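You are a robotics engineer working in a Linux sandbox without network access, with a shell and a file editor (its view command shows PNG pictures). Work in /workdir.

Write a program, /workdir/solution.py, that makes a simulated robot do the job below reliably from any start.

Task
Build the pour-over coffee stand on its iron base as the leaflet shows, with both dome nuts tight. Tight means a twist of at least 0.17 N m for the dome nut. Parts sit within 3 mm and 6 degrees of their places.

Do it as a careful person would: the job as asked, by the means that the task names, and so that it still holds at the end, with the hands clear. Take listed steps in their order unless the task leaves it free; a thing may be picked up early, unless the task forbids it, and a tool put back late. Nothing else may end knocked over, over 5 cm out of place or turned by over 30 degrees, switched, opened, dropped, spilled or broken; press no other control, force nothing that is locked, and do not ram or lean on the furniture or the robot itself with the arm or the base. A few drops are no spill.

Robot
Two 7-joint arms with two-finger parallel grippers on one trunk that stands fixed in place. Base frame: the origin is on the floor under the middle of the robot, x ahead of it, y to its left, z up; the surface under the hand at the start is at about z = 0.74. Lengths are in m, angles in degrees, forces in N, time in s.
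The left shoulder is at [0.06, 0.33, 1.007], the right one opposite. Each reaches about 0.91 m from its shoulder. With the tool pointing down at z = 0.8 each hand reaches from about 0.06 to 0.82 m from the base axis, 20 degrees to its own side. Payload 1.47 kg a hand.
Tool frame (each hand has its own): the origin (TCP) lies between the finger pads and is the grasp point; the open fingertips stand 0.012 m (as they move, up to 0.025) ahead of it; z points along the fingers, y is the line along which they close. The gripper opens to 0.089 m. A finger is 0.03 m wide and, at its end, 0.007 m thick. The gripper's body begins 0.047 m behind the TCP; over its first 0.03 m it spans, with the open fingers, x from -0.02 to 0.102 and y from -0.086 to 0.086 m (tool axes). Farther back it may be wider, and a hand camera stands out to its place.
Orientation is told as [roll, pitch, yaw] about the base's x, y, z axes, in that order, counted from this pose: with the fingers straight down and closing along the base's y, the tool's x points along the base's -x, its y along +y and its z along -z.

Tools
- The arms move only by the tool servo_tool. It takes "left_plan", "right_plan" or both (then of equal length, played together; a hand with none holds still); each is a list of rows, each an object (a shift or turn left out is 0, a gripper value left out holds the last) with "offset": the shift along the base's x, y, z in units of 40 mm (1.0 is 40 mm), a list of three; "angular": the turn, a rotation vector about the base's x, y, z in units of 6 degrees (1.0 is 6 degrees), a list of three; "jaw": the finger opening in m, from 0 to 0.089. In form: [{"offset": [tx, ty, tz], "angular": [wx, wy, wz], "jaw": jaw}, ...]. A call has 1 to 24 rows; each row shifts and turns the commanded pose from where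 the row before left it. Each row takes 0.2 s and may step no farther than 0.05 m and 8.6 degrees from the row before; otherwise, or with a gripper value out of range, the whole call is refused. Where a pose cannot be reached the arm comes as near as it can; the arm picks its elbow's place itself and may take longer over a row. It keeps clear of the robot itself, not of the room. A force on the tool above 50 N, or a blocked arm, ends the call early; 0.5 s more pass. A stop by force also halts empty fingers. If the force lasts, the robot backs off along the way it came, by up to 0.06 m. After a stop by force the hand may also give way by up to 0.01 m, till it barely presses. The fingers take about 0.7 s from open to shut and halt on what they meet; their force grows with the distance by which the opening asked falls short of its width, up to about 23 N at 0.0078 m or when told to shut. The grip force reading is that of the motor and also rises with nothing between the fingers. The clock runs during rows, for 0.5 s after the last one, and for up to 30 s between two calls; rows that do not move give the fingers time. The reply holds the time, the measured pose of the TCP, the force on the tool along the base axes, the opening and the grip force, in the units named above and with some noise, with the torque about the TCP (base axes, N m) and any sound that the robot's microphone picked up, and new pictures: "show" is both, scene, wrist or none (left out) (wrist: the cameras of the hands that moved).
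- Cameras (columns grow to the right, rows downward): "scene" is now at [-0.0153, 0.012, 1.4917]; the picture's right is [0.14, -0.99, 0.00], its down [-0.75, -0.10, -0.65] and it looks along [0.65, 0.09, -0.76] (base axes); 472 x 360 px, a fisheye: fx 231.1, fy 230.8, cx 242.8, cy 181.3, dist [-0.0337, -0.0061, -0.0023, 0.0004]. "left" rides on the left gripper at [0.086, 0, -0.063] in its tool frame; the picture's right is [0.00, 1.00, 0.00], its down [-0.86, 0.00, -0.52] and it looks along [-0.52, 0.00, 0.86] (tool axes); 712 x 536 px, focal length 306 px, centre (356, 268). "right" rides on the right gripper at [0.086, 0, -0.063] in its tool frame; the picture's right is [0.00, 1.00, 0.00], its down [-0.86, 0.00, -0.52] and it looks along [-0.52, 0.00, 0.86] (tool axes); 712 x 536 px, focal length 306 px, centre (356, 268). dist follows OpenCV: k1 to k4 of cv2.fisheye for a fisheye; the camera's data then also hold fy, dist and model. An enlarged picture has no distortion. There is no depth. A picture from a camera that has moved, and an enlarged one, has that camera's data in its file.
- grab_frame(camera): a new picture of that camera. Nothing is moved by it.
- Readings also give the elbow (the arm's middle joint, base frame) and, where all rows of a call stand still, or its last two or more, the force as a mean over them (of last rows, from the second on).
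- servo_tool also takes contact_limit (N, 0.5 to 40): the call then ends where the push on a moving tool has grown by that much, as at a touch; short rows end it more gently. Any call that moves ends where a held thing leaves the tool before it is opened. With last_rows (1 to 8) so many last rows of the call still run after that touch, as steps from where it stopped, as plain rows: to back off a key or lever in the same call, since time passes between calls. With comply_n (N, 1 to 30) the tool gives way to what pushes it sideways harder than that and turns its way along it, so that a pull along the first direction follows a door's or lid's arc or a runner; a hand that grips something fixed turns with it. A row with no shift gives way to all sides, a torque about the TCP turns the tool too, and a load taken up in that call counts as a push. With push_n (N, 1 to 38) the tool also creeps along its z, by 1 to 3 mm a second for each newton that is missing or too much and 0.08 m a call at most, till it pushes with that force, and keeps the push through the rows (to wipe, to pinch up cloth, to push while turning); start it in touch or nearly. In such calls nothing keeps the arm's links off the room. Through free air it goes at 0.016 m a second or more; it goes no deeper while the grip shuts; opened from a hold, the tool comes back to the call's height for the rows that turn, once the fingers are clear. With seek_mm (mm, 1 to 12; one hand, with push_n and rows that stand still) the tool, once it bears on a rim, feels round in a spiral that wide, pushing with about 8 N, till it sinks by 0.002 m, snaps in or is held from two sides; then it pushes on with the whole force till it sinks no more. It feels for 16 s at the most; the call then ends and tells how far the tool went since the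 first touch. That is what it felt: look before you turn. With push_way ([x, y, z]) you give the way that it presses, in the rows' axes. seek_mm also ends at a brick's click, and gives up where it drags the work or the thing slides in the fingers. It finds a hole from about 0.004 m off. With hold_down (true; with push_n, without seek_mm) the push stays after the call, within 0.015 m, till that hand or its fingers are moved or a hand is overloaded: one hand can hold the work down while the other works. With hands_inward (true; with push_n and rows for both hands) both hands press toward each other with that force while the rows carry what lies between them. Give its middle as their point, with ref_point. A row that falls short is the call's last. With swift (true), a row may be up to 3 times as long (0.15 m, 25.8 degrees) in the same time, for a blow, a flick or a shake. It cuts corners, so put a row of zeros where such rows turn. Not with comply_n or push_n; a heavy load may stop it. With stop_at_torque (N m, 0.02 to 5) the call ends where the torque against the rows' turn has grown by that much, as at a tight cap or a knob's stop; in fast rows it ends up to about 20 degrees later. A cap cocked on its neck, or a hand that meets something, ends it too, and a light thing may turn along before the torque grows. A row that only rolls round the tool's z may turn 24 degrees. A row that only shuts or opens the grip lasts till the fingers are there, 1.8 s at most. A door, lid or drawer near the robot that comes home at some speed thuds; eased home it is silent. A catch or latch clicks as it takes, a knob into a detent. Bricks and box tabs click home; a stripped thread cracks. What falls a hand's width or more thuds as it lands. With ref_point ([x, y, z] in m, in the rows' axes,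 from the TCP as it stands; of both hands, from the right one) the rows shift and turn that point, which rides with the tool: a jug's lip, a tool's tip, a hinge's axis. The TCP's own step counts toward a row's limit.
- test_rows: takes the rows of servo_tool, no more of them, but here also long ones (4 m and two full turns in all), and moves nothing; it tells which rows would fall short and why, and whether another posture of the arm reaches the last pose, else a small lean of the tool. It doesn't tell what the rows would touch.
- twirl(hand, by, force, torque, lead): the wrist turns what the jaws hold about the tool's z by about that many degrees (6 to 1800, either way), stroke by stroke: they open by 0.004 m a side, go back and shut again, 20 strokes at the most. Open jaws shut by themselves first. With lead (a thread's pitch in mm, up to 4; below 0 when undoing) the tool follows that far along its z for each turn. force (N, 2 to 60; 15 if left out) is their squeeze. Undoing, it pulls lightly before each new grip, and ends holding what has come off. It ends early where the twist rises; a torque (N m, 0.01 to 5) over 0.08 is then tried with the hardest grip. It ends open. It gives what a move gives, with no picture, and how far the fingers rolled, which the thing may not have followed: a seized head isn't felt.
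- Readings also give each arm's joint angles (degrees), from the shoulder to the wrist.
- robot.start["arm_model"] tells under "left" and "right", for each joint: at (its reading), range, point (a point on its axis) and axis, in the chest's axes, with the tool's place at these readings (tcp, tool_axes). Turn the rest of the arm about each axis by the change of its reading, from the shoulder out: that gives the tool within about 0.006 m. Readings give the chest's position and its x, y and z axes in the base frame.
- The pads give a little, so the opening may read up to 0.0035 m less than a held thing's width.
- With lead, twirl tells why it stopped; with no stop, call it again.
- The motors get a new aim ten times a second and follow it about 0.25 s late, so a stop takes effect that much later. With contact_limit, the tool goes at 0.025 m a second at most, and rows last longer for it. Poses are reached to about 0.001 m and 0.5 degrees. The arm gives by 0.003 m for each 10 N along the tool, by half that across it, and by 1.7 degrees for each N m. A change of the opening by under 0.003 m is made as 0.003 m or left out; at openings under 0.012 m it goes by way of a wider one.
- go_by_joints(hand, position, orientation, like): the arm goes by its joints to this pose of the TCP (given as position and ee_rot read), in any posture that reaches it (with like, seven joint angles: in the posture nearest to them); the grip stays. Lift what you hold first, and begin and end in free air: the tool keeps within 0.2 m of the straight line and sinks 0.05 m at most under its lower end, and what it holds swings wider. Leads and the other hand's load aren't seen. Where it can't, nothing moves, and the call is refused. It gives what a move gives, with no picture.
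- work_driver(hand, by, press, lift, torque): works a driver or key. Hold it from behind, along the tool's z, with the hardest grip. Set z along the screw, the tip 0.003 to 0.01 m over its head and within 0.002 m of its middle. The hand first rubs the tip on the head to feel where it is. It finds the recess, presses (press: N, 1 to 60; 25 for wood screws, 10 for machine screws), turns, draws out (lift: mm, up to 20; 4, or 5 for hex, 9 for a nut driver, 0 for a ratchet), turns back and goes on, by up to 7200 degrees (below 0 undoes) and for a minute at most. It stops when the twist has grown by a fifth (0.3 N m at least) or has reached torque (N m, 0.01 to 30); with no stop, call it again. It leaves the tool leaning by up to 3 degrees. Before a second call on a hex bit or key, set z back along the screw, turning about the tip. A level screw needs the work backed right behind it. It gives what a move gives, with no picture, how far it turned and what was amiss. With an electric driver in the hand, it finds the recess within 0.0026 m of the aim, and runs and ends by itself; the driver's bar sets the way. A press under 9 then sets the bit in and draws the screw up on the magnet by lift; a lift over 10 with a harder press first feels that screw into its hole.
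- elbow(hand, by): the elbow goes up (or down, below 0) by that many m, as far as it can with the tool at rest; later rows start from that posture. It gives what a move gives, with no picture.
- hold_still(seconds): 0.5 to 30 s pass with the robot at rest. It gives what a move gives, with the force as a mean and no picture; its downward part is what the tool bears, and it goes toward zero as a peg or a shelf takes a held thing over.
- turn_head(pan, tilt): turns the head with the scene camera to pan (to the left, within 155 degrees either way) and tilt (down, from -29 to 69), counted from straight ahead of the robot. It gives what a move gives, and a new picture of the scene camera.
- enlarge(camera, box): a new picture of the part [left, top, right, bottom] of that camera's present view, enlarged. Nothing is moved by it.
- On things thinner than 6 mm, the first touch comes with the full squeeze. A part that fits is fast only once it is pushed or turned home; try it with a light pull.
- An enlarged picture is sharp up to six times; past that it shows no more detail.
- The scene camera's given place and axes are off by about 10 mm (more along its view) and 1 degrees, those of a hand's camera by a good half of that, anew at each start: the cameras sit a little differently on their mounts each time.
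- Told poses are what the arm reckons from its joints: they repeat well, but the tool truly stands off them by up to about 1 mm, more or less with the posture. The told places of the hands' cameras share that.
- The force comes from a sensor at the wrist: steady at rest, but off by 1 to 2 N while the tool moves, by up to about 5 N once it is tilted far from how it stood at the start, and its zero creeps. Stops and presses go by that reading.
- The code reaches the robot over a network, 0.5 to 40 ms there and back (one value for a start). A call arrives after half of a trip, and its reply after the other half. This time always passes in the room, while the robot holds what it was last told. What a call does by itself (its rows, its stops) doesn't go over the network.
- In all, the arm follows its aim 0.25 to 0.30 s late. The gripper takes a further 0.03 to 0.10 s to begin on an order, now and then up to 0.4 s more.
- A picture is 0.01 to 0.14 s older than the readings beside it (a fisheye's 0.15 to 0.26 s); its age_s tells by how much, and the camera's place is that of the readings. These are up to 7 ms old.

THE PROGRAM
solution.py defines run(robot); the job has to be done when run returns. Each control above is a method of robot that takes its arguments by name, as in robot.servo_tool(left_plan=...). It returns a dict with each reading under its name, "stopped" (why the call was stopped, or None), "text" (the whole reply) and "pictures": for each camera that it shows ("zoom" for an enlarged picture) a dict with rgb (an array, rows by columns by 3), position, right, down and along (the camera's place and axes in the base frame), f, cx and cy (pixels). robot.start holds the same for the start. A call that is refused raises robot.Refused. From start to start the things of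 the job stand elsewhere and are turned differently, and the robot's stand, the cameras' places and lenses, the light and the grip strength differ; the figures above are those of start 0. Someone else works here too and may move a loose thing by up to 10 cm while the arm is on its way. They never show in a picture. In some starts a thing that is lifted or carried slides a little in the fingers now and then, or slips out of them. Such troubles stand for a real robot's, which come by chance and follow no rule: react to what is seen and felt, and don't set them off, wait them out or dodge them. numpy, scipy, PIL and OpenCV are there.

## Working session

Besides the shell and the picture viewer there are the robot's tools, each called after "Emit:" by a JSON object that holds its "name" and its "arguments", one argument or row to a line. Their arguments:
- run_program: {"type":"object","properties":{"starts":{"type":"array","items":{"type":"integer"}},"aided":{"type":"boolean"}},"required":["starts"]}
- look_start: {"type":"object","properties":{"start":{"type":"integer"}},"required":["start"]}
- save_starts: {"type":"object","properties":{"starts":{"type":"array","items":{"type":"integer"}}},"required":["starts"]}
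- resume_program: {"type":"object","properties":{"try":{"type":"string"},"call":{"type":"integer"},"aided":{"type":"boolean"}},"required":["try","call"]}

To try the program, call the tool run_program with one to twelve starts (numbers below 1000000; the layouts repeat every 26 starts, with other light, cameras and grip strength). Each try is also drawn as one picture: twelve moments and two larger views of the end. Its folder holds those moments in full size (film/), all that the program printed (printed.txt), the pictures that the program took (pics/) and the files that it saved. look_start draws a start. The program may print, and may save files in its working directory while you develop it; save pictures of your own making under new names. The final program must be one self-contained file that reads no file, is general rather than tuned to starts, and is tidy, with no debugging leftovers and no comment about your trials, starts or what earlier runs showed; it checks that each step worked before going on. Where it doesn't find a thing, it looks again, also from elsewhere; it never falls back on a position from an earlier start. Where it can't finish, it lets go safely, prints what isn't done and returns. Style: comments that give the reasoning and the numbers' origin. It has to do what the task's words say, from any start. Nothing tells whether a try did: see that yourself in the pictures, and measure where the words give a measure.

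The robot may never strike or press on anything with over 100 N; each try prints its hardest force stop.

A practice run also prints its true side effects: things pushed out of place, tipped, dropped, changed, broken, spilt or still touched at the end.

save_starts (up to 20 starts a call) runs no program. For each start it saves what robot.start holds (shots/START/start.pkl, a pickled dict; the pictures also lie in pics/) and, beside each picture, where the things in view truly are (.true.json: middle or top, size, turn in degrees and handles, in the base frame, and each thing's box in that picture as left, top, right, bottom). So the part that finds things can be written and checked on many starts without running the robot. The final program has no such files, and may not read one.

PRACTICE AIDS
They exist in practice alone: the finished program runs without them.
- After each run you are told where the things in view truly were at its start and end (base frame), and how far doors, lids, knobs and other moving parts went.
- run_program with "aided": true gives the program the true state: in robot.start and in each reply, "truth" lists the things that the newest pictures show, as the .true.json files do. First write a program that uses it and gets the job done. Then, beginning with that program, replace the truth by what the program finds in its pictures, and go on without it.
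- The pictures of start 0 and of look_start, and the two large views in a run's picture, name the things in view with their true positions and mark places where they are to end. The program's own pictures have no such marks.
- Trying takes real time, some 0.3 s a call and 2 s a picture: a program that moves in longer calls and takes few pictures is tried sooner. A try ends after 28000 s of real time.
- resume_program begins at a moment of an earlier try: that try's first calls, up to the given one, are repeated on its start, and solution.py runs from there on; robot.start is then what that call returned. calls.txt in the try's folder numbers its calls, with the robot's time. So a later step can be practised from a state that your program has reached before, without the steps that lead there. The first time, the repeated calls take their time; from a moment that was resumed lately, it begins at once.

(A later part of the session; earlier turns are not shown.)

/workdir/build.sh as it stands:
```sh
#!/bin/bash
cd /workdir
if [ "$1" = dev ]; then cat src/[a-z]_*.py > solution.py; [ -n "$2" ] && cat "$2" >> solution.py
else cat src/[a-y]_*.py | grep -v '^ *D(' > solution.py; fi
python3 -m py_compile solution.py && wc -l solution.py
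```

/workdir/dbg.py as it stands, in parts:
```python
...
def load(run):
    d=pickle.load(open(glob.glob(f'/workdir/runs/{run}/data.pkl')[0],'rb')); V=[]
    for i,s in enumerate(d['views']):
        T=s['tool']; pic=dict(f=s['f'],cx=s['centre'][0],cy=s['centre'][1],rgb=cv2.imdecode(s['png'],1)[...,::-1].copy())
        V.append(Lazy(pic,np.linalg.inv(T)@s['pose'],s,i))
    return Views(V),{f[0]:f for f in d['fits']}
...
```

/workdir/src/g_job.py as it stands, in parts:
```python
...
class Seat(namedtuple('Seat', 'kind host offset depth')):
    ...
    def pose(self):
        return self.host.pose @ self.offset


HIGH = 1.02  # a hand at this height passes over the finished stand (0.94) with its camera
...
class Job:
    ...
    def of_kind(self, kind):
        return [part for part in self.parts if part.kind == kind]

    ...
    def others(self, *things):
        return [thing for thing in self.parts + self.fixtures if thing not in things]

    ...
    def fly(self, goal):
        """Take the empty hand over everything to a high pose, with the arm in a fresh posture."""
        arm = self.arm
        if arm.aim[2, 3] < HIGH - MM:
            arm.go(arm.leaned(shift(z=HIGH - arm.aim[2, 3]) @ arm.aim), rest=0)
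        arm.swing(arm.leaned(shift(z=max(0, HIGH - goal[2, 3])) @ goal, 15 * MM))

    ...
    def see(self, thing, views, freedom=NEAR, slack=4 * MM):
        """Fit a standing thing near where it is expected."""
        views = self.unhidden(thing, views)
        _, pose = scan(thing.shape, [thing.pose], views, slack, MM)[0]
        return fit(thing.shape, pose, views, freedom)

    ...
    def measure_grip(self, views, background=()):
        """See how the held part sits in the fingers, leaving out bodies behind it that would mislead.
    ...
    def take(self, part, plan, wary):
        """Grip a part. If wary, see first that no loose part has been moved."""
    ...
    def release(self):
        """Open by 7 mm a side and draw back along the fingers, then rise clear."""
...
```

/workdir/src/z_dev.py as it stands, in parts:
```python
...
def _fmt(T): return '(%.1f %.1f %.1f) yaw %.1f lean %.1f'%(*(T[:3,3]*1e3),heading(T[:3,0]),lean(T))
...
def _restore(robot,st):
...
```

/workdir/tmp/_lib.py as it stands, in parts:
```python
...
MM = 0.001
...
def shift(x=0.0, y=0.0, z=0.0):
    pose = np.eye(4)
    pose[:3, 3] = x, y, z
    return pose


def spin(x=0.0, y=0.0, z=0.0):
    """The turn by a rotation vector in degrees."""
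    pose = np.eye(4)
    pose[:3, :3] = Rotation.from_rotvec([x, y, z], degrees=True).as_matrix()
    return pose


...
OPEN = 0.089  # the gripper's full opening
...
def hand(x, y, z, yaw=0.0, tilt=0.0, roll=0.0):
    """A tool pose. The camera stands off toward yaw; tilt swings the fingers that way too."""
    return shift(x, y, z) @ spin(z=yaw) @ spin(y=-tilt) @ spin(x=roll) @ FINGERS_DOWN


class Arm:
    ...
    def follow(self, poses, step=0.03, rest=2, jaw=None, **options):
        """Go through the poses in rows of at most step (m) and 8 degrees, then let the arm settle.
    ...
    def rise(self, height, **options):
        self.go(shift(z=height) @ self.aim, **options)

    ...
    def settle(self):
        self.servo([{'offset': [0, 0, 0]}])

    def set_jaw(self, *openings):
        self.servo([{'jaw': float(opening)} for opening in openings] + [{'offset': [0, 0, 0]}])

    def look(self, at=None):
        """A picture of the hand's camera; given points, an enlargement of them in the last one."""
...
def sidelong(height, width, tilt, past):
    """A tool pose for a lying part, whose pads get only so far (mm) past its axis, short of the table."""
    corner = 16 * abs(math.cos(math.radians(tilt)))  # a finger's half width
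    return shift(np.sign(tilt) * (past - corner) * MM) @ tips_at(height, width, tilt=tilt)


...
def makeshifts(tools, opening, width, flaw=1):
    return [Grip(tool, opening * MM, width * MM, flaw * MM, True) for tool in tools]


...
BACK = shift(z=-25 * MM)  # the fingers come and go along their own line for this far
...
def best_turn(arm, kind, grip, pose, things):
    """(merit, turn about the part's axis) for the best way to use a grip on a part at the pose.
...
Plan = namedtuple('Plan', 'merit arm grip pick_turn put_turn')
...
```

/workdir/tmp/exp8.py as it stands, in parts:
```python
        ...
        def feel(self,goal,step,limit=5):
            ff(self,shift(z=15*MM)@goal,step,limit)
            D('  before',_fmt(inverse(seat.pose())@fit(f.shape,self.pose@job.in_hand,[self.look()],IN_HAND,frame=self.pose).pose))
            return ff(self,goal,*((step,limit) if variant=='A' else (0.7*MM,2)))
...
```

```bash
cd /workdir && cat resume.sh; grep -n -E 'TROUBLE|STEP|PLAN|FOUND|TRUE' runs/027_start6/log.txt | cut -c1-220 | tail -40; grep -n -E 'TROUBLE|STEP|PLAN|FOUND|TRUE' runs/027_start10/log.txt | cut -c1-220 | tail -30
```

```text
#!/bin/bash
# resume.sh RUN STEP [extra]: builds solution.py that goes on from the saved state before that step (= number of parts in the stand)
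cd /workdir
python3 - "$1" "$2" <<'PY'
import pickle,sys
st=[s for s in pickle.load(open(f'runs/{sys.argv[1]}/data.pkl','rb'))['states'] if len(s['stand'])==int(sys.argv[2])][0]
open('tmp/_res.py','w').write(f'_ST={st!r}\ndef dev(robot):\n    _restore(robot,_ST).build()\n'); print('resume at call',st['call'])
PY
[ -n "$3" ] && cat "$3" >> tmp/_res.py
./build.sh dev tmp/_res.py
1508:FOUND post (779.8 -10.8 746.9) yaw 6.6 lean 0.0 0.55 was (779.9 -9.7 747.7) yaw 6.3 lean 0.0
1509:TRUE [([0.581, -0.195, 0.788], [0.756, 0.82])]
1510:STEP 1 filter call 325 real 1218
1511:PLAN filter right 6.9 grip 1 180 195 (578.2 -193.5 755.5) yaw 2.3 lean 2.7 relay (430.0 -196.0 739.2) yaw 0.0 lean 0.0
1534:TROUBLE dropped on purpose
1659:FOUND filter (362.7 -66.8 803.8) yaw -2.4 lean 179.5 0.83 was (581.3 -195.7 757.1) yaw -171.7 lean 2.7
1762:FOUND post (773.2 48.2 746.4) yaw 7.5 lean 0.0 0.54 was (773.1 48.8 746.8) yaw 9.4 lean 0.0
1865:FOUND post (780.1 -9.1 746.4) yaw 7.5 lean 0.0 0.49 was (779.8 -10.8 746.9) yaw 6.6 lean 0.0
1866:TRUE [([0.364, -0.066, 0.772], [0.74, 0.804])]
1867:PLAN filter left 4.6 grip 6 300 0 (362.7 -66.8 803.8) yaw -2.4 lean 179.5 relay (379.7 -136.0 759.4) yaw 0.0 lean 69.5
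1878:TROUBLE the fingers closed to 60 mm on the filter
2017:FOUND post (772.9 48.4 747.0) yaw 8.7 lean 0.0 0.57 was (773.2 48.2 746.0) yaw 7.5 lean 0.0
2120:FOUND post (779.9 -9.9 746.7) yaw 6.1 lean 0.0 0.51 was (780.1 -9.1 746.0) yaw 7.5 lean 0.0
2121:TRUE [([0.367, -0.065, 0.772], [0.74, 0.804])]
2122:PLAN filter right 4.6 grip 6 270 0 (366.3 -65.9 803.6) yaw 56.5 lean 179.5 relay (399.7 184.0 759.1) yaw 0.0 lean 69.5
2133:TROUBLE the fingers closed to 61 mm on the filter
2273:FOUND post (773.2 48.3 746.9) yaw 8.3 lean 0.0 0.56 was (772.9 48.4 747.4) yaw 8.7 lean 0.0
2378:FOUND post (780.0 -9.5 747.1) yaw 7.3 lean 0.0 0.48 was (779.9 -9.9 747.1) yaw 6.1 lean 0.0
2379:TRUE [([0.366, -0.063, 0.772], [0.74, 0.804])]
2380:PLAN filter left 4.7 grip 6 90 0 (365.4 -63.7 803.6) yaw 146.8 lean 179.5 relay (379.7 -116.0 759.4) yaw 0.0 lean 69.5
2391:TROUBLE the fingers closed to 61 mm on the filter
2532:FOUND post (773.3 48.4 746.9) yaw 7.5 lean 0.0 0.56 was (773.2 48.3 746.5) yaw 8.3 lean 0.0
2637:FOUND post (780.0 -9.3 746.4) yaw 7.8 lean 0.0 0.48 was (780.0 -9.5 746.7) yaw 7.3 lean 0.0
2638:TRUE []
2639:PLAN filter right 4.6 grip 6 270 0 (367.2 -62.7 803.7) yaw 57.2 lean 179.5 relay (399.7 184.0 759.1) yaw 0.0 lean 69.5
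2650:TROUBLE the fingers closed to 62 mm on the filter
2791:FOUND post (773.2 48.2 746.7) yaw 7.3 lean 0.0 0.54 was (773.3 48.4 747.3) yaw 7.5 lean 0.0
2896:FOUND post (779.8 -9.7 746.8) yaw 6.1 lean 0.0 0.51 was (780.0 -9.3 746.8) yaw 7.8 lean 0.0
2897:TRUE [([0.368, -0.061, 0.772], [0.74, 0.804])]
2898:PLAN filter left 4.7 grip 6 75 0 (366.7 -61.1 803.6) yaw 145.9 lean 179.5 relay (379.7 -116.0 759.4) yaw 0.0 lean 69.5
2909:TROUBLE the fingers closed to 60 mm on the filter
3050:FOUND post (779.7 -10.0 747.8) yaw 7.1 lean 0.0 0.51 was (779.8 -9.7 746.5) yaw 6.1 lean 0.0
3051:TRUE [([0.372, -0.054, 0.772], [0.74, 0.804])]
3052:PLAN filter right 4.6 grip 6 285 0 (371.5 -54.1 803.5) yaw 69.9 lean 179.5 relay (399.7 184.0 759.1) yaw 0.0 lean 69.5
3063:TROUBLE the fingers closed to 62 mm on the filter
3203:FOUND post (773.0 48.6 746.9) yaw 9.1 lean 0.0 0.56 was (773.1 48.5 747.4) yaw 8.7 lean 0.0
3307:FOUND post (779.8 -9.8 747.3) yaw 6.3 lean 0.0 0.51 was (779.7 -10.0 748.2) yaw 7.1 lean 0.0
3308:TRUE [([0.372, -0.052, 0.772], [0.74, 0.804])]
3309:PLAN filter left 4.7 grip 6 75 0 (371.0 -51.8 803.6) yaw 142.7 lean 179.5 relay (379.7 -116.0 759.4) yaw 0.0 lean 69.5
3319:TROUBLE a part slipped out of the left hand
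327:TRUE [([0.707, -0.176, 0.772], [0.74, 0.804])]
328:PLAN filter left 11.6 grip 0 225 0 (706.9 -176.3 739.6) yaw 164.7 lean 0.0 
386:TRUE [([0.524, -0.199, 0.788], [0.756, 0.82])]
387:STEP 1 filter call 205 real 483
388:PLAN filter right -6.7 grip 0 15 15 (524.4 -198.7 755.6) yaw -0.7 lean 0.0 
409:TROUBLE dropped on purpose
535:FOUND dripper (524.1 -198.9 739.0) yaw 3.0 lean 0.0 0.9 was (524.2 -198.6 738.2) yaw -0.2 lean 0.0
625:FOUND filter (573.0 -88.4 809.7) yaw -1.5 lean 170.7 0.88 was (524.3 -198.5 754.6) yaw 14.7 lean 0.0
626:TRUE [([0.578, -0.086, 0.779], [0.737, 0.821])]
627:PLAN filter left 4.7 grip 6 120 0 (573.0 -88.4 809.7) yaw -1.5 lean 170.7 relay (410.0 -17.7 758.4) yaw -90.0 lean 69.5
638:TROUBLE the fingers closed to 61 mm on the filter
675:TRUE [([0.578, -0.096, 0.779], [0.737, 0.821])]
676:PLAN filter left 4.7 grip 6 0 0 (574.2 -99.4 809.7) yaw -115.2 lean 170.7 relay (410.0 -17.7 759.4) yaw -90.0 lean 69.5
688:TROUBLE the fingers closed to 61 mm on the filter
725:TRUE [([0.581, -0.101, 0.779], [0.737, 0.82])]
726:PLAN filter left 4.7 grip 6 15 0 (577.1 -104.1 809.8) yaw -109.4 lean 170.7 relay (410.0 -17.7 759.4) yaw -90.0 lean 69.5
738:TROUBLE a part slipped out of the left hand
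863:FOUND filter (571.5 -115.5 803.9) yaw -123.5 lean 180.0 0.87 was (576.0 -104.7 810.4) yaw -124.6 lean 170.7
864:TRUE [([0.572, -0.115, 0.772], [0.74, 0.804])]
865:PLAN filter right 4.5 grip 6 330 0 (571.5 -115.5 803.9) yaw -123.5 lean 180.0 relay (379.7 72.0 759.4) yaw 0.0 lean 69.5
876:TROUBLE the fingers closed to 61 mm on the filter
913:TRUE []
914:PLAN filter right 4.6 grip 6 0 0 (573.7 -118.8 803.7) yaw -92.7 lean 180.0 relay (379.7 72.0 758.4) yaw 0.0 lean 69.5
926:TROUBLE the fingers closed to 61 mm on the filter
963:TRUE [([0.577, -0.121, 0.772], [0.74, 0.804])]
964:PLAN filter right 4.6 grip 6 0 0 (576.8 -121.1 803.5) yaw -92.0 lean 180.0 relay (379.7 72.0 758.4) yaw 0.0 lean 69.5
976:TROUBLE the fingers closed to 61 mm on the filter
1013:TRUE []
1014:PLAN filter right 4.6 grip 6 0 0 (579.3 -123.6 803.9) yaw -90.8 lean 180.0 relay (379.7 72.0 758.4) yaw 0.0 lean 69.5
1026:TROUBLE the fingers closed to 62 mm on the filter
```

```bash
cd /workdir && cat src/c_vision.py src/e_find.py
```

```text
# ---------------------------------------------------------------- seeing

def told_camera(picture):
    pose = shift(*picture['position'])
    axes = np.column_stack([picture['right'], picture['down'], picture['along']])
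    pose[:3, :3] = Rotation.from_matrix(axes).as_matrix()
    return pose


class View:
    """A picture with its camera; eye is the camera's pose in the tool frame."""

    def __init__(self, picture, tool, eye, opening):
        self.f, self.centre = picture['f'], np.array([picture['cx'], picture['cy']])
        self.rgb, self.tool, self.opening = picture['rgb'], tool, opening
        self.size = np.array(self.rgb.shape[1::-1])
        # The offset keeps the grain of near-black pixels from counting as large relative steps.
        self.colour = cv2.GaussianBlur(self.rgb.astype(np.float32) + 12, (0, 0), 0.7)
        self.mount(eye)

    def mount(self, eye):
        """Place the camera, and mark as free the pixels that the hand itself does not fill."""
        self.pose = self.tool @ eye
        self.free = np.ones(self.rgb.shape[:2], np.uint8)
        self.free[max(0, int(self.centre[1] + 0.66 * self.f)):] = 0  # the camera's own housing
        self.free = self.hiding([apply(self.tool, b) for b in finger_blocks(self.opening)]).free

    def local(self, points):
        return (points - self.pose[:3, 3]) @ self.pose[:3, :3]

    def project(self, points):
        p = self.local(points)
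        return self.centre + self.f * p[..., :2] / np.maximum(p[..., 2:], 0.005)

    def scale(self, points):
        """Pixels per metre at these points."""
        return self.f / np.maximum(self.local(points)[..., 2], 0.005)

    def hull(self, corners):
        """The corners on a convex piece's outline, in order, and their pixels."""
        uv = self.project(corners).astype(np.float32)
        order = cv2.convexHull(uv, returnPoints=False).ravel()
        return corners[order], uv[order]

    def hiding(self, bodies):
        """This view with these convex bodies, and 2 pixels round them, no longer counted as free."""
        view, hidden = copy.copy(self), np.zeros_like(self.free)
        for corners in bodies:
            if self.local(corners)[:, 2].max() > 0.02:
                cv2.fillConvexPoly(hidden, np.int32(self.hull(corners)[1]), 1)
        view.free = self.free & (1 - cv2.dilate(hidden, np.ones((5, 5), np.uint8)))
        return view


def watching(views, points):
    """The five views that show most of these points, the nearest first."""
    shown = {view: is_free(view.free, view.project(points[None])).mean() for view in views}
    ranked = sorted(views, key=lambda view: np.linalg.norm(view.pose[:2, 3] - points.mean(0)[:2]) - 0.3 * shown[view])
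    return [view for view in ranked if shown[view] > 0.3][:5]


def sample(image, uv, border=cv2.BORDER_REPLICATE):
    """The image at a 2-D grid of pixel positions; a pixel's middle lies at +0.5."""
    return cv2.remap(image, np.float32(uv - 0.5), None, cv2.INTER_LINEAR, borderMode=border)


def is_free(mask, uv):
    return sample(mask, uv, cv2.BORDER_CONSTANT) > 0


def outside(polygon, points):
    """How far 2-D points lie beyond the sides of a convex polygon; below 0 inside it."""
    out = (np.roll(polygon, -1, 0) - polygon)[:, ::-1] * [1, -1]
    out = out / (np.linalg.norm(out, axis=1, keepdims=True) + 1e-9)
    return (points @ out.T - (polygon * out).sum(1)).max(1)


Outline = namedtuple('Outline', 'points normals cues')


def outline(shape, pose, view, mask, spacing):
    """Points on the shape's visible outlines, with outward normals in the picture and cues."""
    hulls = [view.hull(apply(pose, piece.corners)) for piece in shape]
    found = []
    for piece, (corners, uv) in zip(shape, hulls):
        if piece.cues is None or len(uv) < 3 or view.local(corners)[:, 2].min() < 0.02:
            continue
        sides, edges = np.roll(corners, -1, 0) - corners, np.roll(uv, -1, 0) - uv
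        lengths = np.linalg.norm(edges, axis=1) + 1e-9
        ends = np.cumsum(lengths)
        at = np.arange(0.5, ends[-1] / spacing) * spacing
        k = np.searchsorted(ends, at)
        points = corners[k] + sides[k] * (1 - (ends[k] - at) / lengths[k])[:, None]
        normals = edges[k, ::-1] * [1, -1] / lengths[k, None]
        if not len(points):
            continue
        pixels = view.project(points)
        keep = is_free(mask, pixels[None])[0]
        for other, (_, rim) in zip(shape, hulls):
            if piece.solid and other.solid and other is not piece:
                keep &= outside(rim, pixels) > 1
        if piece.window is not None:
            keep &= outside(view.hull(apply(pose, piece.window))[1], pixels) < 0
        found.append((points[keep], normals[keep], np.tile(piece.cues, (keep.sum(), 1, 1))))
    found = found or [(np.zeros((0, 3)), np.zeros((0, 2)), np.zeros((0, 2, 3)))]
    return Outline(*map(np.vstack, zip(*found)))


EDGE = 0.08  # the least cue step that counts as an edge: above the grain and the wood's pattern


def clearest(changes, cues):
    """For each point's row of colour changes: the step in the better of the point's two cues."""
    return np.maximum(*(changes @ np.float32(cues[:, k, :, None]) for k in (0, 1)))[..., 0]


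def nearest_edges(view, line, span):
    """For each outline point: how many pixels out along its normal the best edge lies."""
    steps = np.arange(-14, 15) / 12
    uv = view.project(line.points)[:, None] + line.normals[:, None] * (span[:, None] * steps)[..., None]
    colour = sample(view.colour, uv)
    change = (colour[:, :-4] - colour[:, 4:]) / colour.mean(1, keepdims=True)
    strength = clearest(change, line.cues)
    # The step is taken over a third of the span; a short span sees only part of a soft edge.
    strength *= np.maximum(1, 6 / span)[:, None]
    peak = np.zeros(strength.shape, bool)
    peak[:, 1:-1] = (strength[:, 1:-1] >= strength[:, :-2]) & (strength[:, 1:-1] > strength[:, 2:])
    merit = np.sqrt(np.maximum(strength, 0)) * peak * (1 - 0.5 * steps[2:-2] ** 2)
    k, n = np.clip(merit.argmax(1), 1, 23), np.arange(len(span))
    before, best, after = strength[n, k - 1], strength[n, k], strength[n, k + 1]
    fraction = 0.5 * (after - before) / np.maximum(2 * best - before - after, 1e-6)
    return (k - 12 + np.clip(fraction, -1, 1)) / 12 * span, peak[n, k] & (best > EDGE)


Fit = namedtuple('Fit', 'pose support count')

# How far (mm) along and by how much (degrees) about x, y and z a fit may leave its first guess.
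ON_TABLE = (20, 20, 1, 0.01, 0.01, 10)
UPRIGHT = (20, 20, 20, 0.01, 0.01, 10)
LOOSE = (20, 20, 20, 15, 15, 15)


def fit(shape, guess, views, freedom=ON_TABLE, spans=(3, 2, 1.2, 0.7, 0.5), frame=None):
    """Move the shape till its outlines lie on the pictures' edges.

    Each round looks for edges within a span (mm) of the outlines and solves for the pose by
    reweighted least squares. The freedom counts in the frame, or else in the base's axes.
    support is the share of the visible points that end on an edge. Wood grain, shadows and
    neighbours lend a wrong pose about a third; a right one has a half at least, mostly over 0.7.
    """
    prior = np.diag(1 / (np.array(freedom) * np.repeat([MM, math.radians(1)], 3)) ** 2)
    frame = shift(*guess[:3, 3]) if frame is None else frame
    pose, riding, support, count = frame, inverse(frame) @ guess, 0.0, 0
    for span in spans:
        rows = []
        for view in views:
            spacing = np.clip(2 * MM * view.scale(guess[:3, 3]), 2.5, 6)
            line = outline(shape, pose @ riding, view, view.free, spacing)
            if not len(line.points):
                continue
            scale = view.scale(line.points)
            reach = np.maximum(span * MM * scale, 2.0)
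            offset, seen = nearest_edges(view, line, reach)
            # The normal's direction in space: moving a point along it moves its pixel outward.
            p = view.local(line.points)
            way = np.c_[line.normals, -(line.normals * p[:, :2]).sum(1) / p[:, 2]] * scale[:, None]
            way = way @ view.pose[:3, :3].T @ pose[:3, :3]
            lever = np.cross(apply(inverse(pose), line.points), way)
            # An edge is found to 0.7 pixels, and the shapes are true to 0.2 mm.
            rows.append((np.c_[way, lever], offset, seen, reach, np.hypot(0.7, 0.2 * MM * scale)))
        if not rows:
            return Fit(guess, 0.0, 0)
        slope, offset, seen, reach, noise = map(np.concatenate, zip(*rows))
        gone = inverse(frame) @ pose
        gone = np.r_[gone[:3, 3], Rotation.from_matrix(gone[:3, :3]).as_rotvec()]
        step = np.zeros(6)
        for width in (0.8, 0.5, 0.3, 0.2, 0.2):
            miss = (offset - slope @ step) / np.maximum(width * reach, noise)
            # Neighbouring points share their errors, so ten of them count as one.
            weight = seen / (1 + miss ** 2) ** 2 / noise ** 2 / 10
            step = np.linalg.solve(slope.T * weight @ slope + prior,
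                                   slope.T * weight @ offset - prior @ gone)
        pose = pose @ shift(*step[:3]) @ spin(*np.degrees(step[3:]))
        support, count = np.mean(seen & (abs(offset - slope @ step) < 1.5 * noise)), len(seen)
    return Fit(pose @ riding, float(support), count)


def scan(shape, guesses, views, radius, step, axes=np.eye(3)[:2]):
    """Slide each guess over a grid along two axes; give (score, pose), the best guess first."""
    line = np.arange(-radius, radius + step / 2, step)
    grid = np.array(list(itertools.product(line, line))) @ axes
    totals = np.zeros((len(guesses), 2, len(grid)))
    for view in views:
        gap = max(1.0, step * view.scale(guesses[0][:3, 3]))
        if gap > 40:  # the guess lies next to the lens or behind it
            continue
        image = np.log(cv2.GaussianBlur(view.colour, (0, 0), 0.4 * gap))
        everywhere = np.ones_like(view.free)
        for total, guess in zip(totals, guesses):
            points, normals, cues = outline(shape, guess, view, everywhere, 3 * gap)
            if len(points):
                uv = view.project(points[:, None] + grid)
                out = gap * normals[:, None]
                edge = clearest(sample(image, uv - out) - sample(image, uv + out), cues)
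                free = is_free(view.free, uv)
                total += (np.clip(edge / (5 * EDGE), -1, 1) * free).sum(0), 0.8 * free.sum(0) + 0.2 * len(uv)
    scores = totals[:, 0] / (totals[:, 1] + 12)  # a handful of points proves little
    best = [(s.max(), shift(*grid[s.argmax()]) @ guess) for s, guess in zip(scores, guesses)]
    return sorted(best, key=lambda pair: -pair[0])


CELL = 3 * MM  # about three pixels of a survey picture


def level_map(views, heights, area):
    """The area (x0, x1, y0, y1) from above: x, y and the log colour against the table's.

    The views are laid onto level planes at the given heights. They agree only about things that
    really are at those heights, so their median drops what merely lines up in one picture.
    """
    x, y = np.meshgrid(np.arange(area[0], area[1], CELL), np.arange(area[2], area[3], CELL), indexing='ij')
    layers = []
    for view, z in itertools.product(views, heights):
        uv = view.project(np.dstack([x, y, np.full(x.shape, z)]))
        layer, free = np.log(sample(view.colour, uv)), is_free(view.free, uv)
        if free.any():
            layers.append(np.ma.array(layer - np.median(layer[free], axis=0), mask=np.dstack([~free] * 3)))
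    colour = np.ma.median(np.ma.stack(layers), axis=0).filled(0) if layers else np.zeros(x.shape + (3,))
    return x, y, colour


def blobs(views, cue, heights, size, area):
    """Places in the area where a patch of this size stands out in the cue, the clearest first."""
    x, y, colour = level_map(views, heights, area)
    contrast = (ndimage.gaussian_filter(colour @ cue, 0.25 * size / CELL, mode='constant')
                - ndimage.gaussian_filter(colour @ cue, 0.8 * size / CELL, mode='constant'))
    peaks = np.flatnonzero(contrast == ndimage.maximum_filter(contrast, int(size / CELL) | 1))
    peaks = peaks[np.argsort(-contrast.flat[peaks])]
    return list(zip(x.flat[peaks], y.flat[peaks]))


def calibrate(views):
    """The camera's true place on its mount, from views of the same things from several sides.

    Two rays to one feature meet only if the mount is right. Returns the correction, or None if
    too few features agree.
    """
    sift, features = cv2.SIFT_create(2000, contrastThreshold=0.015), []
    for view in views:
        keys, words = sift.detectAndCompute(cv2.cvtColor(view.rgb, cv2.COLOR_RGB2GRAY), view.free)
        if len(keys) > 10:
            # OpenCV's SIFT reports positions a quarter pixel short of this picture convention.
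            uv = (np.array([key.pt for key in keys]) + 0.25 - view.centre) / view.f
            rays = np.c_[uv, np.ones(len(uv))]
            features.append((view.pose, rays / np.linalg.norm(rays, axis=1, keepdims=True),
                             np.sqrt(words / words.sum(1, keepdims=True))))
    pairs = [(told_a, rays_a[best.queryIdx], told_b, rays_b[best.trainIdx])
             for (told_a, rays_a, words_a), (told_b, rays_b, words_b) in itertools.combinations(features, 2)
             for best, second in cv2.BFMatcher().knnMatch(words_a, words_b, k=2)
             if best.distance < 0.75 * second.distance]
    if len(pairs) < 100:
        return None
    told_a, rays_a, told_b, rays_b = map(np.array, zip(*pairs))

    def mount(x):
        return shift(*x[:3] * MM) @ spin(*x[3:])

    def meet(x):
        """By how many pixels the rays of each pair miss, and how far away they pass."""
        a, b = told_a @ mount(x), told_b @ mount(x)
        u, v = np.einsum('nij,nj->ni', a[:, :3, :3], rays_a), np.einsum('nij,nj->ni', b[:, :3, :3], rays_b)
        base, across = b[:, :3, 3] - a[:, :3, 3], np.cross(u, v)
        sine = np.linalg.norm(across, axis=1) + 1e-9
        far = np.array([(np.cross(base, ray) * across).sum(1) / sine ** 2 for ray in (v, u)])
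        return (base * across).sum(1) / sine / np.hypot(*far) * views[0].f, far

    # A mount that is off by 10 mm and a degree lets rays miss by 15 pixels; then the gate narrows.
    x = np.zeros(6)
    for gate, soft in ((15, 3), (4, 0.5), (1.5, 0.3)):
        miss, far = meet(x)
        keep = (abs(miss) < gate) & (far.min(0) > 0.1) & (far.max(0) < 0.8)
        if keep.sum() < 80:
            return None
        x = least_squares(lambda x: meet(x)[0][keep], x, loss='cauchy', f_scale=soft).x
    return mount(x)


# ---------------------------------------------------------------- finding the parts

class Thing:
    """A part and where it was last seen."""

    def __init__(self, kind, pose):
        self.kind, self.pose = kind, pose

    @property
    def shape(self):
        return shape_at(self.kind, self.pose)

    def bodies(self, pose=None):
        pose = self.pose if pose is None else pose
        return [apply(pose, piece.corners) for piece in self.shape if piece.solid]

    def corners(self, pose=None):
        return np.vstack(self.bodies(pose))

    def gap(self, points, least=20 * MM):
        """The distance from the points to the part, if under least; below 0 inside it."""
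        points = apply(inverse(self.pose), points)
        for low, high, planes in facets(self.kind):
            near = points[((points > low - least) & (points < high + least)).all(1)]
            least = (near @ planes[:, :3].T + planes[:, 3]).max(1).min(initial=least)
        return least

    def covers(self, place):
        """Whether the place (x, y) lies within the part's outline, seen from above."""
        return any(outside(cv2.convexHull(np.float32(body[:, :2]))[:, 0], np.array([place]))[0] < 5 * MM
                   for body in self.bodies())


# For each kind, in the order of the search: how many there are, the foot's height over the table
# where it is laid out, the cue, heights (mm) and size of the patch that gives it away, how far
# that patch may lie from its middle, the turn after which it looks the same, the least support
# that a true sighting has, and its lean when it lies on its side (the flat ones don't).
Kind = namedtuple('Kind', 'count foot cue heights size slack period support lying')
KINDS = {
    'base': Kind(1, 0, DARK, (14,), 170 * MM, 60 * MM, 180, 0.55, None),
    'dripper': Kind(1, 0, GREEN, (62,), 80 * MM, 24 * MM, 0, 0.5, 76),
    'filter': Kind(1, 0, DARK, (60,), 80 * MM, 24 * MM, 0, 0.45, 69.5),
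    'bridge': Kind(1, 14 * MM, BRASS, (20,), 70 * MM, 50 * MM, 180, 0.5, None),
    'post': Kind(2, 8 * MM, WALNUT, (60, 85, 110), 22 * MM, 6 * MM, 90, 0.45, 90),
    'beaker': Kind(1, 0, GLASS, (5, 30), 55 * MM, 36 * MM, 0, 0.45, 90),
    'nut': Kind(2, 0, BRASS, (12,), 24 * MM, 10 * MM, 0, 0.6, None),
}
TABLE_AREA = (0.26, 0.88, -0.42, 0.48)  # as far as the hands reach
TABLE_FRONT = 0.33  # a little inside the table's front edge


def sightings(kind, views, table, area, others):
    """Fits of upright things of this kind in the area, apart from the others; the surest first."""
    facts, shape, found = KINDS[kind], SHAPES[kind], []
    yaws = np.arange(0, facts.period, 15 if kind == 'post' else 6) if facts.period else [0]
    seeds = blobs(views, facts.cue, table + MM * np.array(facts.heights), facts.size, area)
    seeds = [seed for seed in seeds if not any(other.covers(seed) for other in others)]
    for x, y in seeds[:4 if facts.period == 180 else 8]:
        guesses = [shift(x, y, table + facts.foot) @ spin(z=yaw) for yaw in yaws]
        near = watching(views, guesses[0][None, :3, 3])
        if near:
            _, pose = scan(shape, guesses, near, facts.slack, max(2 * MM, facts.slack / 14))[0]
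            found.append(fit(shape, pose, near, spans=(4, 3, 2, 1.2, 0.7, 0.5)))
    distinct, taken = [], list(others)
    for seen in sorted(found, key=lambda seen: -seen.support):
        if seen.count > 25 and not any(other.covers(seen.pose[:2, 3]) for other in taken):
            distinct.append(seen)
            taken.append(Thing(kind, seen.pose))
    return distinct


def own_area(views, table, base):
    """This job's part of the table: from the base out to the tape, the table's edge and the leaflet.

    Parts of other jobs lie beyond them, and one of these looks just like a dome nut.
    """
    x, y, colour = level_map(views, [table], TABLE_AREA)
    # Yellow tape and grey paper differ from the wood in saturation, each all along a line.
    foreign, (base_x, base_y) = abs(colour @ BRASS) > 0.15, base.pose[:2, 3]
    sides = y[0, foreign.mean(0) > 0.75]
    backs = x[foreign[:, abs(y[0] - base_y) < 0.1].mean(1) > 0.6, 0]
    return (TABLE_AREA[0], min(backs[backs > base_x + 0.1], default=TABLE_AREA[1]),
            max(sides[sides < base_y - 0.1], default=TABLE_AREA[2]),
            min(sides[sides > base_y + 0.1], default=TABLE_AREA[3]))


def middle(kind):
    """From a part's origin to half way up its axis."""
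    return shift(z=Thing(kind, shift()).corners()[:, 2].max() / 2)


def lying(kind, step, propped=0):
    """The part's poses on its side, with its middle over the origin, for headings this far apart."""
    if KINDS[kind].lying is None:
        return []
    pose = spin(y=KINDS[kind].lying - propped) @ inverse(middle(kind))
    return [shift(z=-Thing(kind, pose).corners()[:, 2].min()) @ spin(z=yaw) @ pose for yaw in range(0, 360, step)]


def likely_poses(part, views, table, area):
    """Slide the part over the area tile by tile, in each way that it can rest.

    It may be on the table or on the base's plate and ring (20 mm), or propped from one to the other.
    """
    period, tile, found = KINDS[part.kind].period, 0.12, []
    standing = [spin(z=heading(part.pose[:3, 0]) + yaw) for yaw in np.arange(-period / 2, period / 2 + 1, 15)]
    upturned = [middle(part.kind) @ spin(x=180) @ inverse(middle(part.kind))] * (part.kind in UPTURNED)
    for x, y in itertools.product(*(np.arange(low, high, tile) + tile / 2 for low, high in (area[:2], area[2:]))):
        near = watching(views, filled([block(45, 45, 0, 0)]) + [x, y, table])
        for poses in filter(None, (standing, lying(part.kind, 10), lying(part.kind, 10, 22), upturned)):
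            guesses = [shift(x, y, table + z) @ pose for z in (2 * MM, 20 * MM) for pose in poses]
            step = (3 if part.kind == 'nut' else 5) * MM
            found += scan(shape_at(part.kind, poses[0]), guesses, near, tile / 2, step)[:2]
    return [pose for _, pose in sorted(found, key=lambda pair: -pair[0])[:40]]


def try_pose(kind, guess, views, first_views):
    """(merit, pose) for a part that rests about like the guess, perhaps aslant on something.

    What the first survey shows at that pose too is not the part, but a look-alike.
    """
    shape, half, corners = shape_at(kind, guess), middle(kind), Thing(kind, guess).corners()
    near = watching(views, corners)
    guesses = [shift(z=z * MM) @ guess @ half @ spin(x, y) @ inverse(half)
               for x, y, z in itertools.product((-7, 0, 7), (-12, 0, 12), (-10, 0, 10))]
    _, pose = scan(shape, guesses, near, 12 * MM, 3 * MM)[0]
    seen = fit(shape, pose, near, LOOSE, (5, 4, 3, 2, 1.2, 0.7, 0.5), shift(*(pose @ half)[:3, 3]))
    if lean(seen.pose) < 25:
        level = shift(*(seen.pose @ half)[:3, 3]) @ spin(z=heading(seen.pose[:3, 0])) @ inverse(half)
        level = fit(shape, level, near, UPRIGHT)
        # A nut is too small and round to show a lean.
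        seen = level if kind == 'nut' or level.support > seen.support - 0.08 else seen
    before = fit(shape, seen.pose, watching(first_views, corners), (1,) * 6, (1.2, 0.7, 0.5))
    # One full view gives about a point for each millimetre of the part's length.
    few = 0.6 * np.ptp(corners, axis=0).max() / MM
    now, then = (found.support * found.count / (found.count + few) for found in (seen, before))
    return now - then / 2, seen.pose


def search(part, hints, views, first_views, table, area):
    """(merit, pose) for a part that was moved or has fallen: near one of the hints, or anywhere."""
    def best(guesses):
        return max((try_pose(part.kind, guess, views, first_views) for guess in guesses), key=lambda pair: pair[0])

    _, pose = best(hints + likely_poses(part, views, table, area))
    # On their sides, the post's wood and the beaker's glass look the same end for end.
    length = {'post': POST_WOOD, 'beaker': BEAKER_TOP}.get(part.kind)
    return best([pose] + ([pose @ shift(z=length) @ spin(y=180)] if length and lean(pose) > 45 else []))


# Where the left hand looks from (x, y, z, yaw, tilt); the right one mirrors it. The turns about
# two axes make the camera's place on the hand measurable, and together the views cover the table.
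SURVEY = ((0.52, 0.08, 1.00, -180, 0), (0.62, 0.22, 0.98, -165, 0), (0.62, 0.06, 0.98, -90, 0),
          (0.62, 0.16, 0.98, 0, 0), (0.73, 0.02, 0.98, 0, 35), (0.72, 0.22, 0.98, 0, 35),
          (0.52, 0.14, 1.02, 0, 25))
PARK = (0.32, 0.62, 1.05, 45, 0)  # beyond the other hand's reach
# If something is not found, the hands look again from places that are shifted by this much.
NUDGES = ((0, 0, 0), (-0.07, 0.06, 0.04), (-0.12, -0.04, 0.02))


def station(arm, place, nudge=NUDGES[0]):
    x, y, z = np.add(place[:3], nudge)
    return hand(x, arm.sign * y, z, arm.sign * place[3], place[4])


def refine_mount(arm, views):
    """Shift the camera's place so that the finger pads appear where they are."""
    shape = [solid(corners, DARK) for corners in finger_blocks(arm.opening, ((14.3, 1.5, 1.2, 38),))]
    shape += [solid(corners) for corners in finger_blocks(arm.opening + 3 * MM, ((18, 30, -1, 90),))]
    offsets = []
    for view in views:
        bare = copy.copy(view)
        bare.free = np.ones_like(view.free)
        seen = fit(shape, view.tool, [bare], (2, 2, 2, 0.01, 0.01, 0.01), spans=(2, 1.2, 0.8))
        if seen.support > 0.5:
            offsets.append(view.pose[:3, :3].T @ (view.tool - seen.pose)[:3, 3])
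    if len(offsets) >= 3:
        arm.eye = arm.eye @ shift(*np.median(offsets, axis=0))


def survey(arm, nudge):
    """Look the table over, and calibrate the hand's camera from the pictures."""
    views = []
    for place in SURVEY:
        arm.swing(station(arm, place, nudge))
        arm.settle()
        views.append(arm.look())
    arm.swing(station(arm, PARK))
    correction = calibrate(views)
    if correction is None:
        raise Trouble(f'the {arm.side} camera shows too little to be calibrated')
    arm.eye = arm.eye @ correction
    for view in views:
        view.mount(arm.eye)
    refine_mount(arm, views)
    for view in views:
        view.mount(arm.eye)
    return views
```

```bash
cd /workdir && sed -n '1867,1882p;3309,3322p' runs/027_start6/log.txt | cut -c1-330; grep -n -E '^[0-9]+ t' runs/027_start6/log.txt | awk -F: '$1<1867' | tail -3 | cut -c1-250; python3 - <<'E'
import pickle
d=pickle.load(open('runs/027_start6/data.pkl','rb'))
print([(s['call'],len(s['stand'])) for s in d['states']])
E
sed -n '345,375p' runs/027_start6/calls.txt | cut -c1-160
```

```text
PLAN filter left 4.6 grip 6 300 0 (362.7 -66.8 803.8) yaw -2.4 lean 179.5 relay (379.7 -136.0 759.4) yaw 0.0 lean 69.5
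380 t660 L swing<fly  [346.9, -92.1, 1020.4] F [-0.4, 0.4, -0.3] T [-0.03, -0.04, -0.08] jaw 88.8/0 q [74, 29, -1, 75, -35, 106, -50]  
381 t662 L _sv<take  [346.9, -91.3, 864.7] F [-0.4, 0.5, 0.0] T [-0.06, -0.02, -0.09] jaw 88.8/0 q [71, 37, 0, 88, -34, 89, -39]  
  fit#1561 locate/see ? v[110, 111] sup 0.82 n 513 moved [0.3 0.3 0.1] (364.9 -64.5 803.9) yaw 57.0 lean 179.5
384 t662 L _sv<take  [349.1, -88.6, 864.7] F [-0.5, 0.2, -0.3] T [-0.01, -0.05, -0.08] jaw 88.8/0 q [71, 36, 0, 89, -35, 89, -39]  
385 t666 L _sv<feel {'contact_limit': 5} [348.9, -88.9, 811.7] F [-0.3, 0.4, -0.1] T [-0.05, -0.02, -0.08] jaw 88.8/0 q [71, 41, 0, 89, -35, 84, -36]  
386 t667 L _sv<feel {'contact_limit': 5} [359.7, -73.3, 795.0] F [-0.5, 0.3, -0.1] T [-0.03, -0.03, -0.08] jaw 88.8/0 q [69, 41, 0, 93, -36, 80, -35]  
  fit#1562 take/see ? v[112] sup 0.76 n 194 moved [-0.5 -0.7  0.5] (365.4 -64.2 804.4) yaw 56.6 lean 179.5
388 t669 L _sv<set_jaw  [359.6, -73.3, 794.9] F [-0.6, 0.4, -0.2] T [-0.04, -0.04, -0.1] jaw 66.2/0 q [69, 41, 0, 93, -36, 80, -35]  
389 t671 L _sv<set_jaw  [359.1, -75.9, 799.7] F [-1.9, 0.5, 9.4] T [0.01, -0.01, -0.08] jaw 59.9/26 q [69, 41, 0, 92, -36, 81, -36]  
390 t673 L _sv<set_jaw  [358.9, -75.9, 799.7] F [-0.1, 0.0, -0.2] T [0.0, -0.01, -0.04] jaw 88.8/0 q [70, 41, 0, 92, -36, 81, -35]  
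TROUBLE the fingers closed to 60 mm on the filter
391 t674 L _sv<free_hand  [349.1, -88.7, 811.0] F [-0.1, 0.5, -0.1] T [-0.06, 0.01, -0.06] jaw 88.8/0 q [70, 41, 0, 89, -35, 84, -36]  
392 t676 L _sv<fly  [349.3, -88.7, 1019.7] F [-0.3, 0.6, -0.4] T [-0.04, -0.04, -0.09] jaw 88.4/0 q [71, 28, 1, 76, -36, 106, -50]  
393 t679 L swing<fly  [620.0, 220.1, 1020.0] F [-0.1, 0.1, -0.3] T [-0.02, -0.02, 0.0] jaw 88.8/0 q [-2, 19, 17, 84, -5, 77, -150]  
394 t680 L _sv<set_jaw  [619.9, 219.8, 1019.8] F [0.1, 0.2, -0.2] T [-0.04, 0.02, 0.0] jaw 88.8/0 q [-2, 19, 17, 84, -5, 77, -150]  
PLAN filter left 4.7 grip 6 75 0 (371.0 -51.8 803.6) yaw 142.7 lean 179.5 relay (379.7 -116.0 759.4) yaw 0.0 lean 69.5
680 t1194 L swing<fly  [360.0, -79.2, 1019.8] F [0.0, 0.6, -0.2] T [-0.04, 0.03, -0.04] jaw 88.8/0 q [70, 34, -1, 68, -32, 112, -46]  
681 t1196 L _sv<take  [359.7, -79.0, 864.3] F [-0.1, 0.8, -0.1] T [-0.07, 0.03, -0.06] jaw 88.8/0 q [68, 40, 0, 81, -30, 95, -36]  
  fit#2764 locate/see ? v[200, 201] sup 0.76 n 514 moved [0.1 0.4 0.1] (373.0 -49.4 803.7) yaw 67.4 lean 179.5
684 t1197 L _sv<take  [361.8, -76.2, 864.3] F [0.1, 0.7, 0.0] T [-0.08, 0.05, -0.03] jaw 88.8/0 q [68, 40, 0, 82, -31, 94, -36]  
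685 t1200 L _sv<feel {'contact_limit': 5} [362.0, -76.7, 811.7] F [-0.1, 0.4, 0.2] T [-0.06, 0.04, -0.04] jaw 88.8/0 q [67, 45, 0, 83, -31, 89, -33]  
686 t1202 L _sv<feel {'contact_limit': 5} [369.1, -59.3, 794.8] F [0.0, 0.7, 0.0] T [-0.07, 0.04, -0.04] jaw 88.8/0 q [66, 44, 0, 87, -32, 86, -32]  
  fit#2765 take/see ? v[202] sup 0.78 n 193 moved [-0.  -0.8  0.6] (373.0 -49.2 804.4) yaw 68.9 lean 179.5
688 t1204 L _sv<set_jaw  [369.1, -59.3, 794.9] F [0.1, 0.6, 0.0] T [-0.06, 0.05, -0.03] jaw 67.0/0 q [66, 44, 0, 87, -32, 86, -32]  
689 t1205 L _sv<set_jaw  [369.3, -58.7, 794.8] F [-0.1, 0.6, 0.0] T [-0.06, 0.03, -0.06] jaw 0.0/20 q [66, 44, 0, 87, -32, 86, -32] STOP stopped in row 2 (left hand): the held thing left the tool; the commanded pose is now the measured one 
TROUBLE a part slipped out of the left hand
real 2216 cpu 1115 MB 402
1558:375 t624 L _sv<set_jaw  [719.7, 219.4, 1020.3] F [-0.1, 0.2, 0.1] T [-0.04, -0.01, -0.02] jaw 88.8/0 q [-13, 17, 26, 101, -27, 30, 29]  
1559:377 t626 L swing<fly  [519.6, 140.4, 1020.2] F [-0.2, 0.3, -0.2] T [-0.05, -0.03, -0.03] jaw 88.8/0 q [28, -11, -2, 128, -17, 41, 36]  
1560:378 t627 L _sv<set_jaw  [520.0, 140.0, 1020.2] F [0.1, 0.1, -0.1] T [-0.02, 0.01, -0.02] jaw 88.8/0 q [28, -11, -2, 128, -17, 41, 36]  
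[(45, 1), (157, 1), (325, 1)]
345 589.3 s grab_frame
346 591.8 s go_by_joints
347 592.7 s servo_tool
348 592.7 s grab_frame
349 595.1 s go_by_joints
350 596.0 s servo_tool
351 596.1 s grab_frame
352 598.3 s go_by_joints
353 600.1 s servo_tool
354 600.1 s grab_frame
355 601.8 s go_by_joints
356 602.8 s servo_tool
357 602.8 s grab_frame
358 604.4 s go_by_joints
359 605.3 s servo_tool
360 605.4 s grab_frame
361 607.8 s go_by_joints
362 611.4 s go_by_joints
363 612.3 s servo_tool
364 612.4 s grab_frame
365 614.8 s go_by_joints
366 615.8 s servo_tool
367 615.8 s grab_frame
368 618.1 s go_by_joints
369 619.1 s servo_tool
370 619.1 s grab_frame
371 620.8 s go_by_joints
372 621.7 s servo_tool
373 621.8 s grab_frame
374 623.5 s go_by_joints
375 624.4 s servo_tool
```

```bash
cd /workdir && python3 - <<'E'
import pickle
st=pickle.load(open('runs/027_start6/data.pkl','rb'))['states'][2]
open('tmp/exp10.py','w').write(f'_ST={st!r}\n'+'''
def dev(robot):
    job=_restore(robot,_ST); job.arm=arm=job.arms[0]
    for a in job.arms: a.aim=a.pose
    f=job.of_kind('filter')[0]; f.pose=shift(0.3627,-0.0668,0.8038)@spin(x=180)
    Job.holding=lambda self: self.held is not None and self.arm.opening>0.03
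    for h,tilt,past in VARIANTS:
        g=makeshifts([sidelong(h,66,tilt,past)],89,64)[0]
        f.pose=shift(*f.pose[:3,3])@spin(x=180)
        merit,turn=best_turn(arm,'filter',g,f.pose,job.others(f))
        try:
            job.take(f,Plan(merit,arm,g,turn,0),False)
            r=arm.reply; a=(round(arm.opening*1e3,1),r['left_ft_force'],r['left_grip_force'])
            arm.rise(0.02,step=0.005); arm.settle(); b=round(arm.opening*1e3,1)
            arm.look(); job.measure_grip([arm.look()]); gone=f.pose[2,3]
            arm.feel(shift(z=-0.025)@arm.aim,1.5*MM,3); job.release()
            print(h,tilt,past,'merit %.1f'%(merit*1e3),'closed',a,'lifted',b,round(gone*1e3,1))
        except Trouble as t:
            print(h,tilt,past,'merit %.1f'%(merit*1e3),t, arm.reply['left_ft_force']); job.held=None; arm.set_jaw(OPEN); arm.follow([arm.aim@BACK@BACK],0.01)
        job.fly(hand(f.pose[0,3],f.pose[1,3],HIGH,-45)); arm.set_jaw(OPEN)
        f.pose=shift(*f.pose[:2,3],0.8038)@spin(x=180)
        seen=job.see(f,[arm.look()],slack=0.03); f.pose=seen.pose; print('   now',_fmt(f.pose),round(seen.support,2))
VARIANTS=[(21,132,21),(21,132,26),(21,115,14),(21,115,7),(21,122,17),(21,150,25),(28,180,16),(12,132,21)]
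''')
E
./build.sh dev tmp/exp10.py
```

```text
1669 solution.py
```

Emit:
{"name": "resume_program", "arguments": {
  "try": "027_start6",
  "call": 379,
  "aided": true
}}

```text
start 6: the program ran to its end; ended at 813 s after 148 calls; force stops 0; side effects: none; picture: runs/028_start6/film.png
truly, at the start (base frame, m): iron stand base middle [0.665, -0.004, 0.759], turned -84.0 degrees; walnut post middle [0.773, 0.049, 0.814], turned -83.0 degrees; walnut post middle [0.78, -0.011, 0.814], turned -83.0 degrees; glass beaker middle [0.351, 0.043, 0.786], turned 45.0 degrees; brass bridge middle [0.521, -0.012, 0.758], turned -92.0 degrees; teal dripper middle [0.58, -0.193, 0.773], turned 4.0 degrees; mesh filter middle [0.714, -0.225, 0.772], turned -97.0 degrees; dome nut middle [0.714, 0.141, 0.75], turned 79.0 degrees; dome nut middle [0.549, 0.162, 0.75], turned 114.0 degrees; bridge rest middle [0.521, -0.012, 0.747], turned -92.0 degrees; red tape gun middle [0.569, 0.404, 0.769], turned 10.0 degrees; crank grip middle [0.565, -0.338, 0.758], turned -90.0 degrees; crank nut middle [0.645, -0.328, 0.749], turned -90.0 degrees; mill crank middle [0.565, -0.441, 0.751], turned -90.0 degrees; crank spacer middle [0.645, -0.385, 0.744], turned -90.0 degrees
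truly, at the end (base frame, m): iron stand base middle [0.665, -0.004, 0.759], turned -84.0 degrees; walnut post middle [0.773, 0.049, 0.814], turned -83.0 degrees; walnut post middle [0.78, -0.011, 0.814], turned -83.0 degrees; glass beaker middle [0.351, 0.043, 0.786], turned 45.0 degrees; brass bridge middle [0.521, -0.012, 0.758], turned -92.0 degrees; teal dripper middle [0.581, -0.193, 0.773], turned 2.0 degrees; mesh filter middle [0.369, -0.068, 0.772], turned 141.0 degrees; dome nut middle [0.549, 0.162, 0.75], turned 114.0 degrees; bridge rest middle [0.521, -0.012, 0.747], turned -92.0 degrees; ring burr middle [0.56, -0.678, 0.75], turned -90.0 degrees; crank grip middle [0.565, -0.338, 0.758], turned -90.0 degrees; mill crank middle [0.565, -0.441, 0.751], turned -90.0 degrees; grounds drawer middle [0.597, -0.775, 0.762], turned -90.0 degrees
truly, parts that move: brown carton back bottom flap turns from 90 (shut) to 0 (open) degrees: 0 at the start, 0 to 0 on the way, 0 at the end; brown carton right bottom flap turns from 90 (shut) to 0 (open) degrees: -0 at the start, -0 to -0 on the way, -0 at the end; brown carton front bottom flap turns from 90 (shut) to 0 (open) degrees: 0 at the start, 0 to 0 on the way, 0 at the end; brown carton back wall turns from 90 (shut) to 0 (open) degrees: 178 at the start, 178 to 178 on the way, 178 at the end; brown carton left bottom flap turns from 90 (shut) to 0 (open) degrees: 0 at the start, 0 to 0 on the way, 0 at the end; brown carton right wall turns from 90 (shut) to 0 (open) degrees: 2 at the start, 2 to 2 on the way, 2 at the end; brown carton right top flap turns from 90 (shut) to 0 (open) degrees: -0 at the start, -0 to -0 on the way, -0 at the end
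21 132 21 merit 10.3 closed (63.6, [-0.7, 0.9, 5.2], 24.6) lifted 49.6 809.7
   now (364.4 -64.7 803.5) yaw -0.3 lean 180.0 0.98
21 132 26 merit 10.3 a part slipped out of the left hand [1.1, 0.1, 2.3]
   now (363.8 -66.4 803.5) yaw 0.4 lean 180.0 0.96
21 115 14 merit -1000.0 the fingers did not get all the way to the filter [-0.3, 0.1, 0.0]
   now (364.0 -66.4 803.4) yaw -1.2 lean 180.0 0.96
21 115 7 merit -1000.0 the fingers did not get all the way to the filter [-0.3, 0.2, 0.1]
   now (363.7 -66.6 803.3) yaw -1.2 lean 180.0 0.97
21 122 17 merit -1000.0 closed (65.1, [-0.5, 1.2, 4.2], 26.1) lifted 50.7 808.9
   now (365.8 -66.2 803.4) yaw -0.6 lean 180.0 0.97
21 150 25 merit 10.8 the left arm ended 3 mm from its aim [-0.5, 1.1, 11.2]
   now (366.3 -67.3 803.5) yaw -0.3 lean 180.0 0.98
28 180 16 merit 10.9 closed (59.9, [-0.1, 1.1, 4.8], 26.4) lifted 47.4 802.5
   now (367.4 -67.7 803.4) yaw 0.1 lean 180.0 0.96
12 132 21 merit 10.3 closed (56.2, [0.5, -0.7, 7.4], 25.8) lifted 44.0 807.5
   now (368.3 -66.2 803.3) yaw -0.9 lean 180.0 0.96
```

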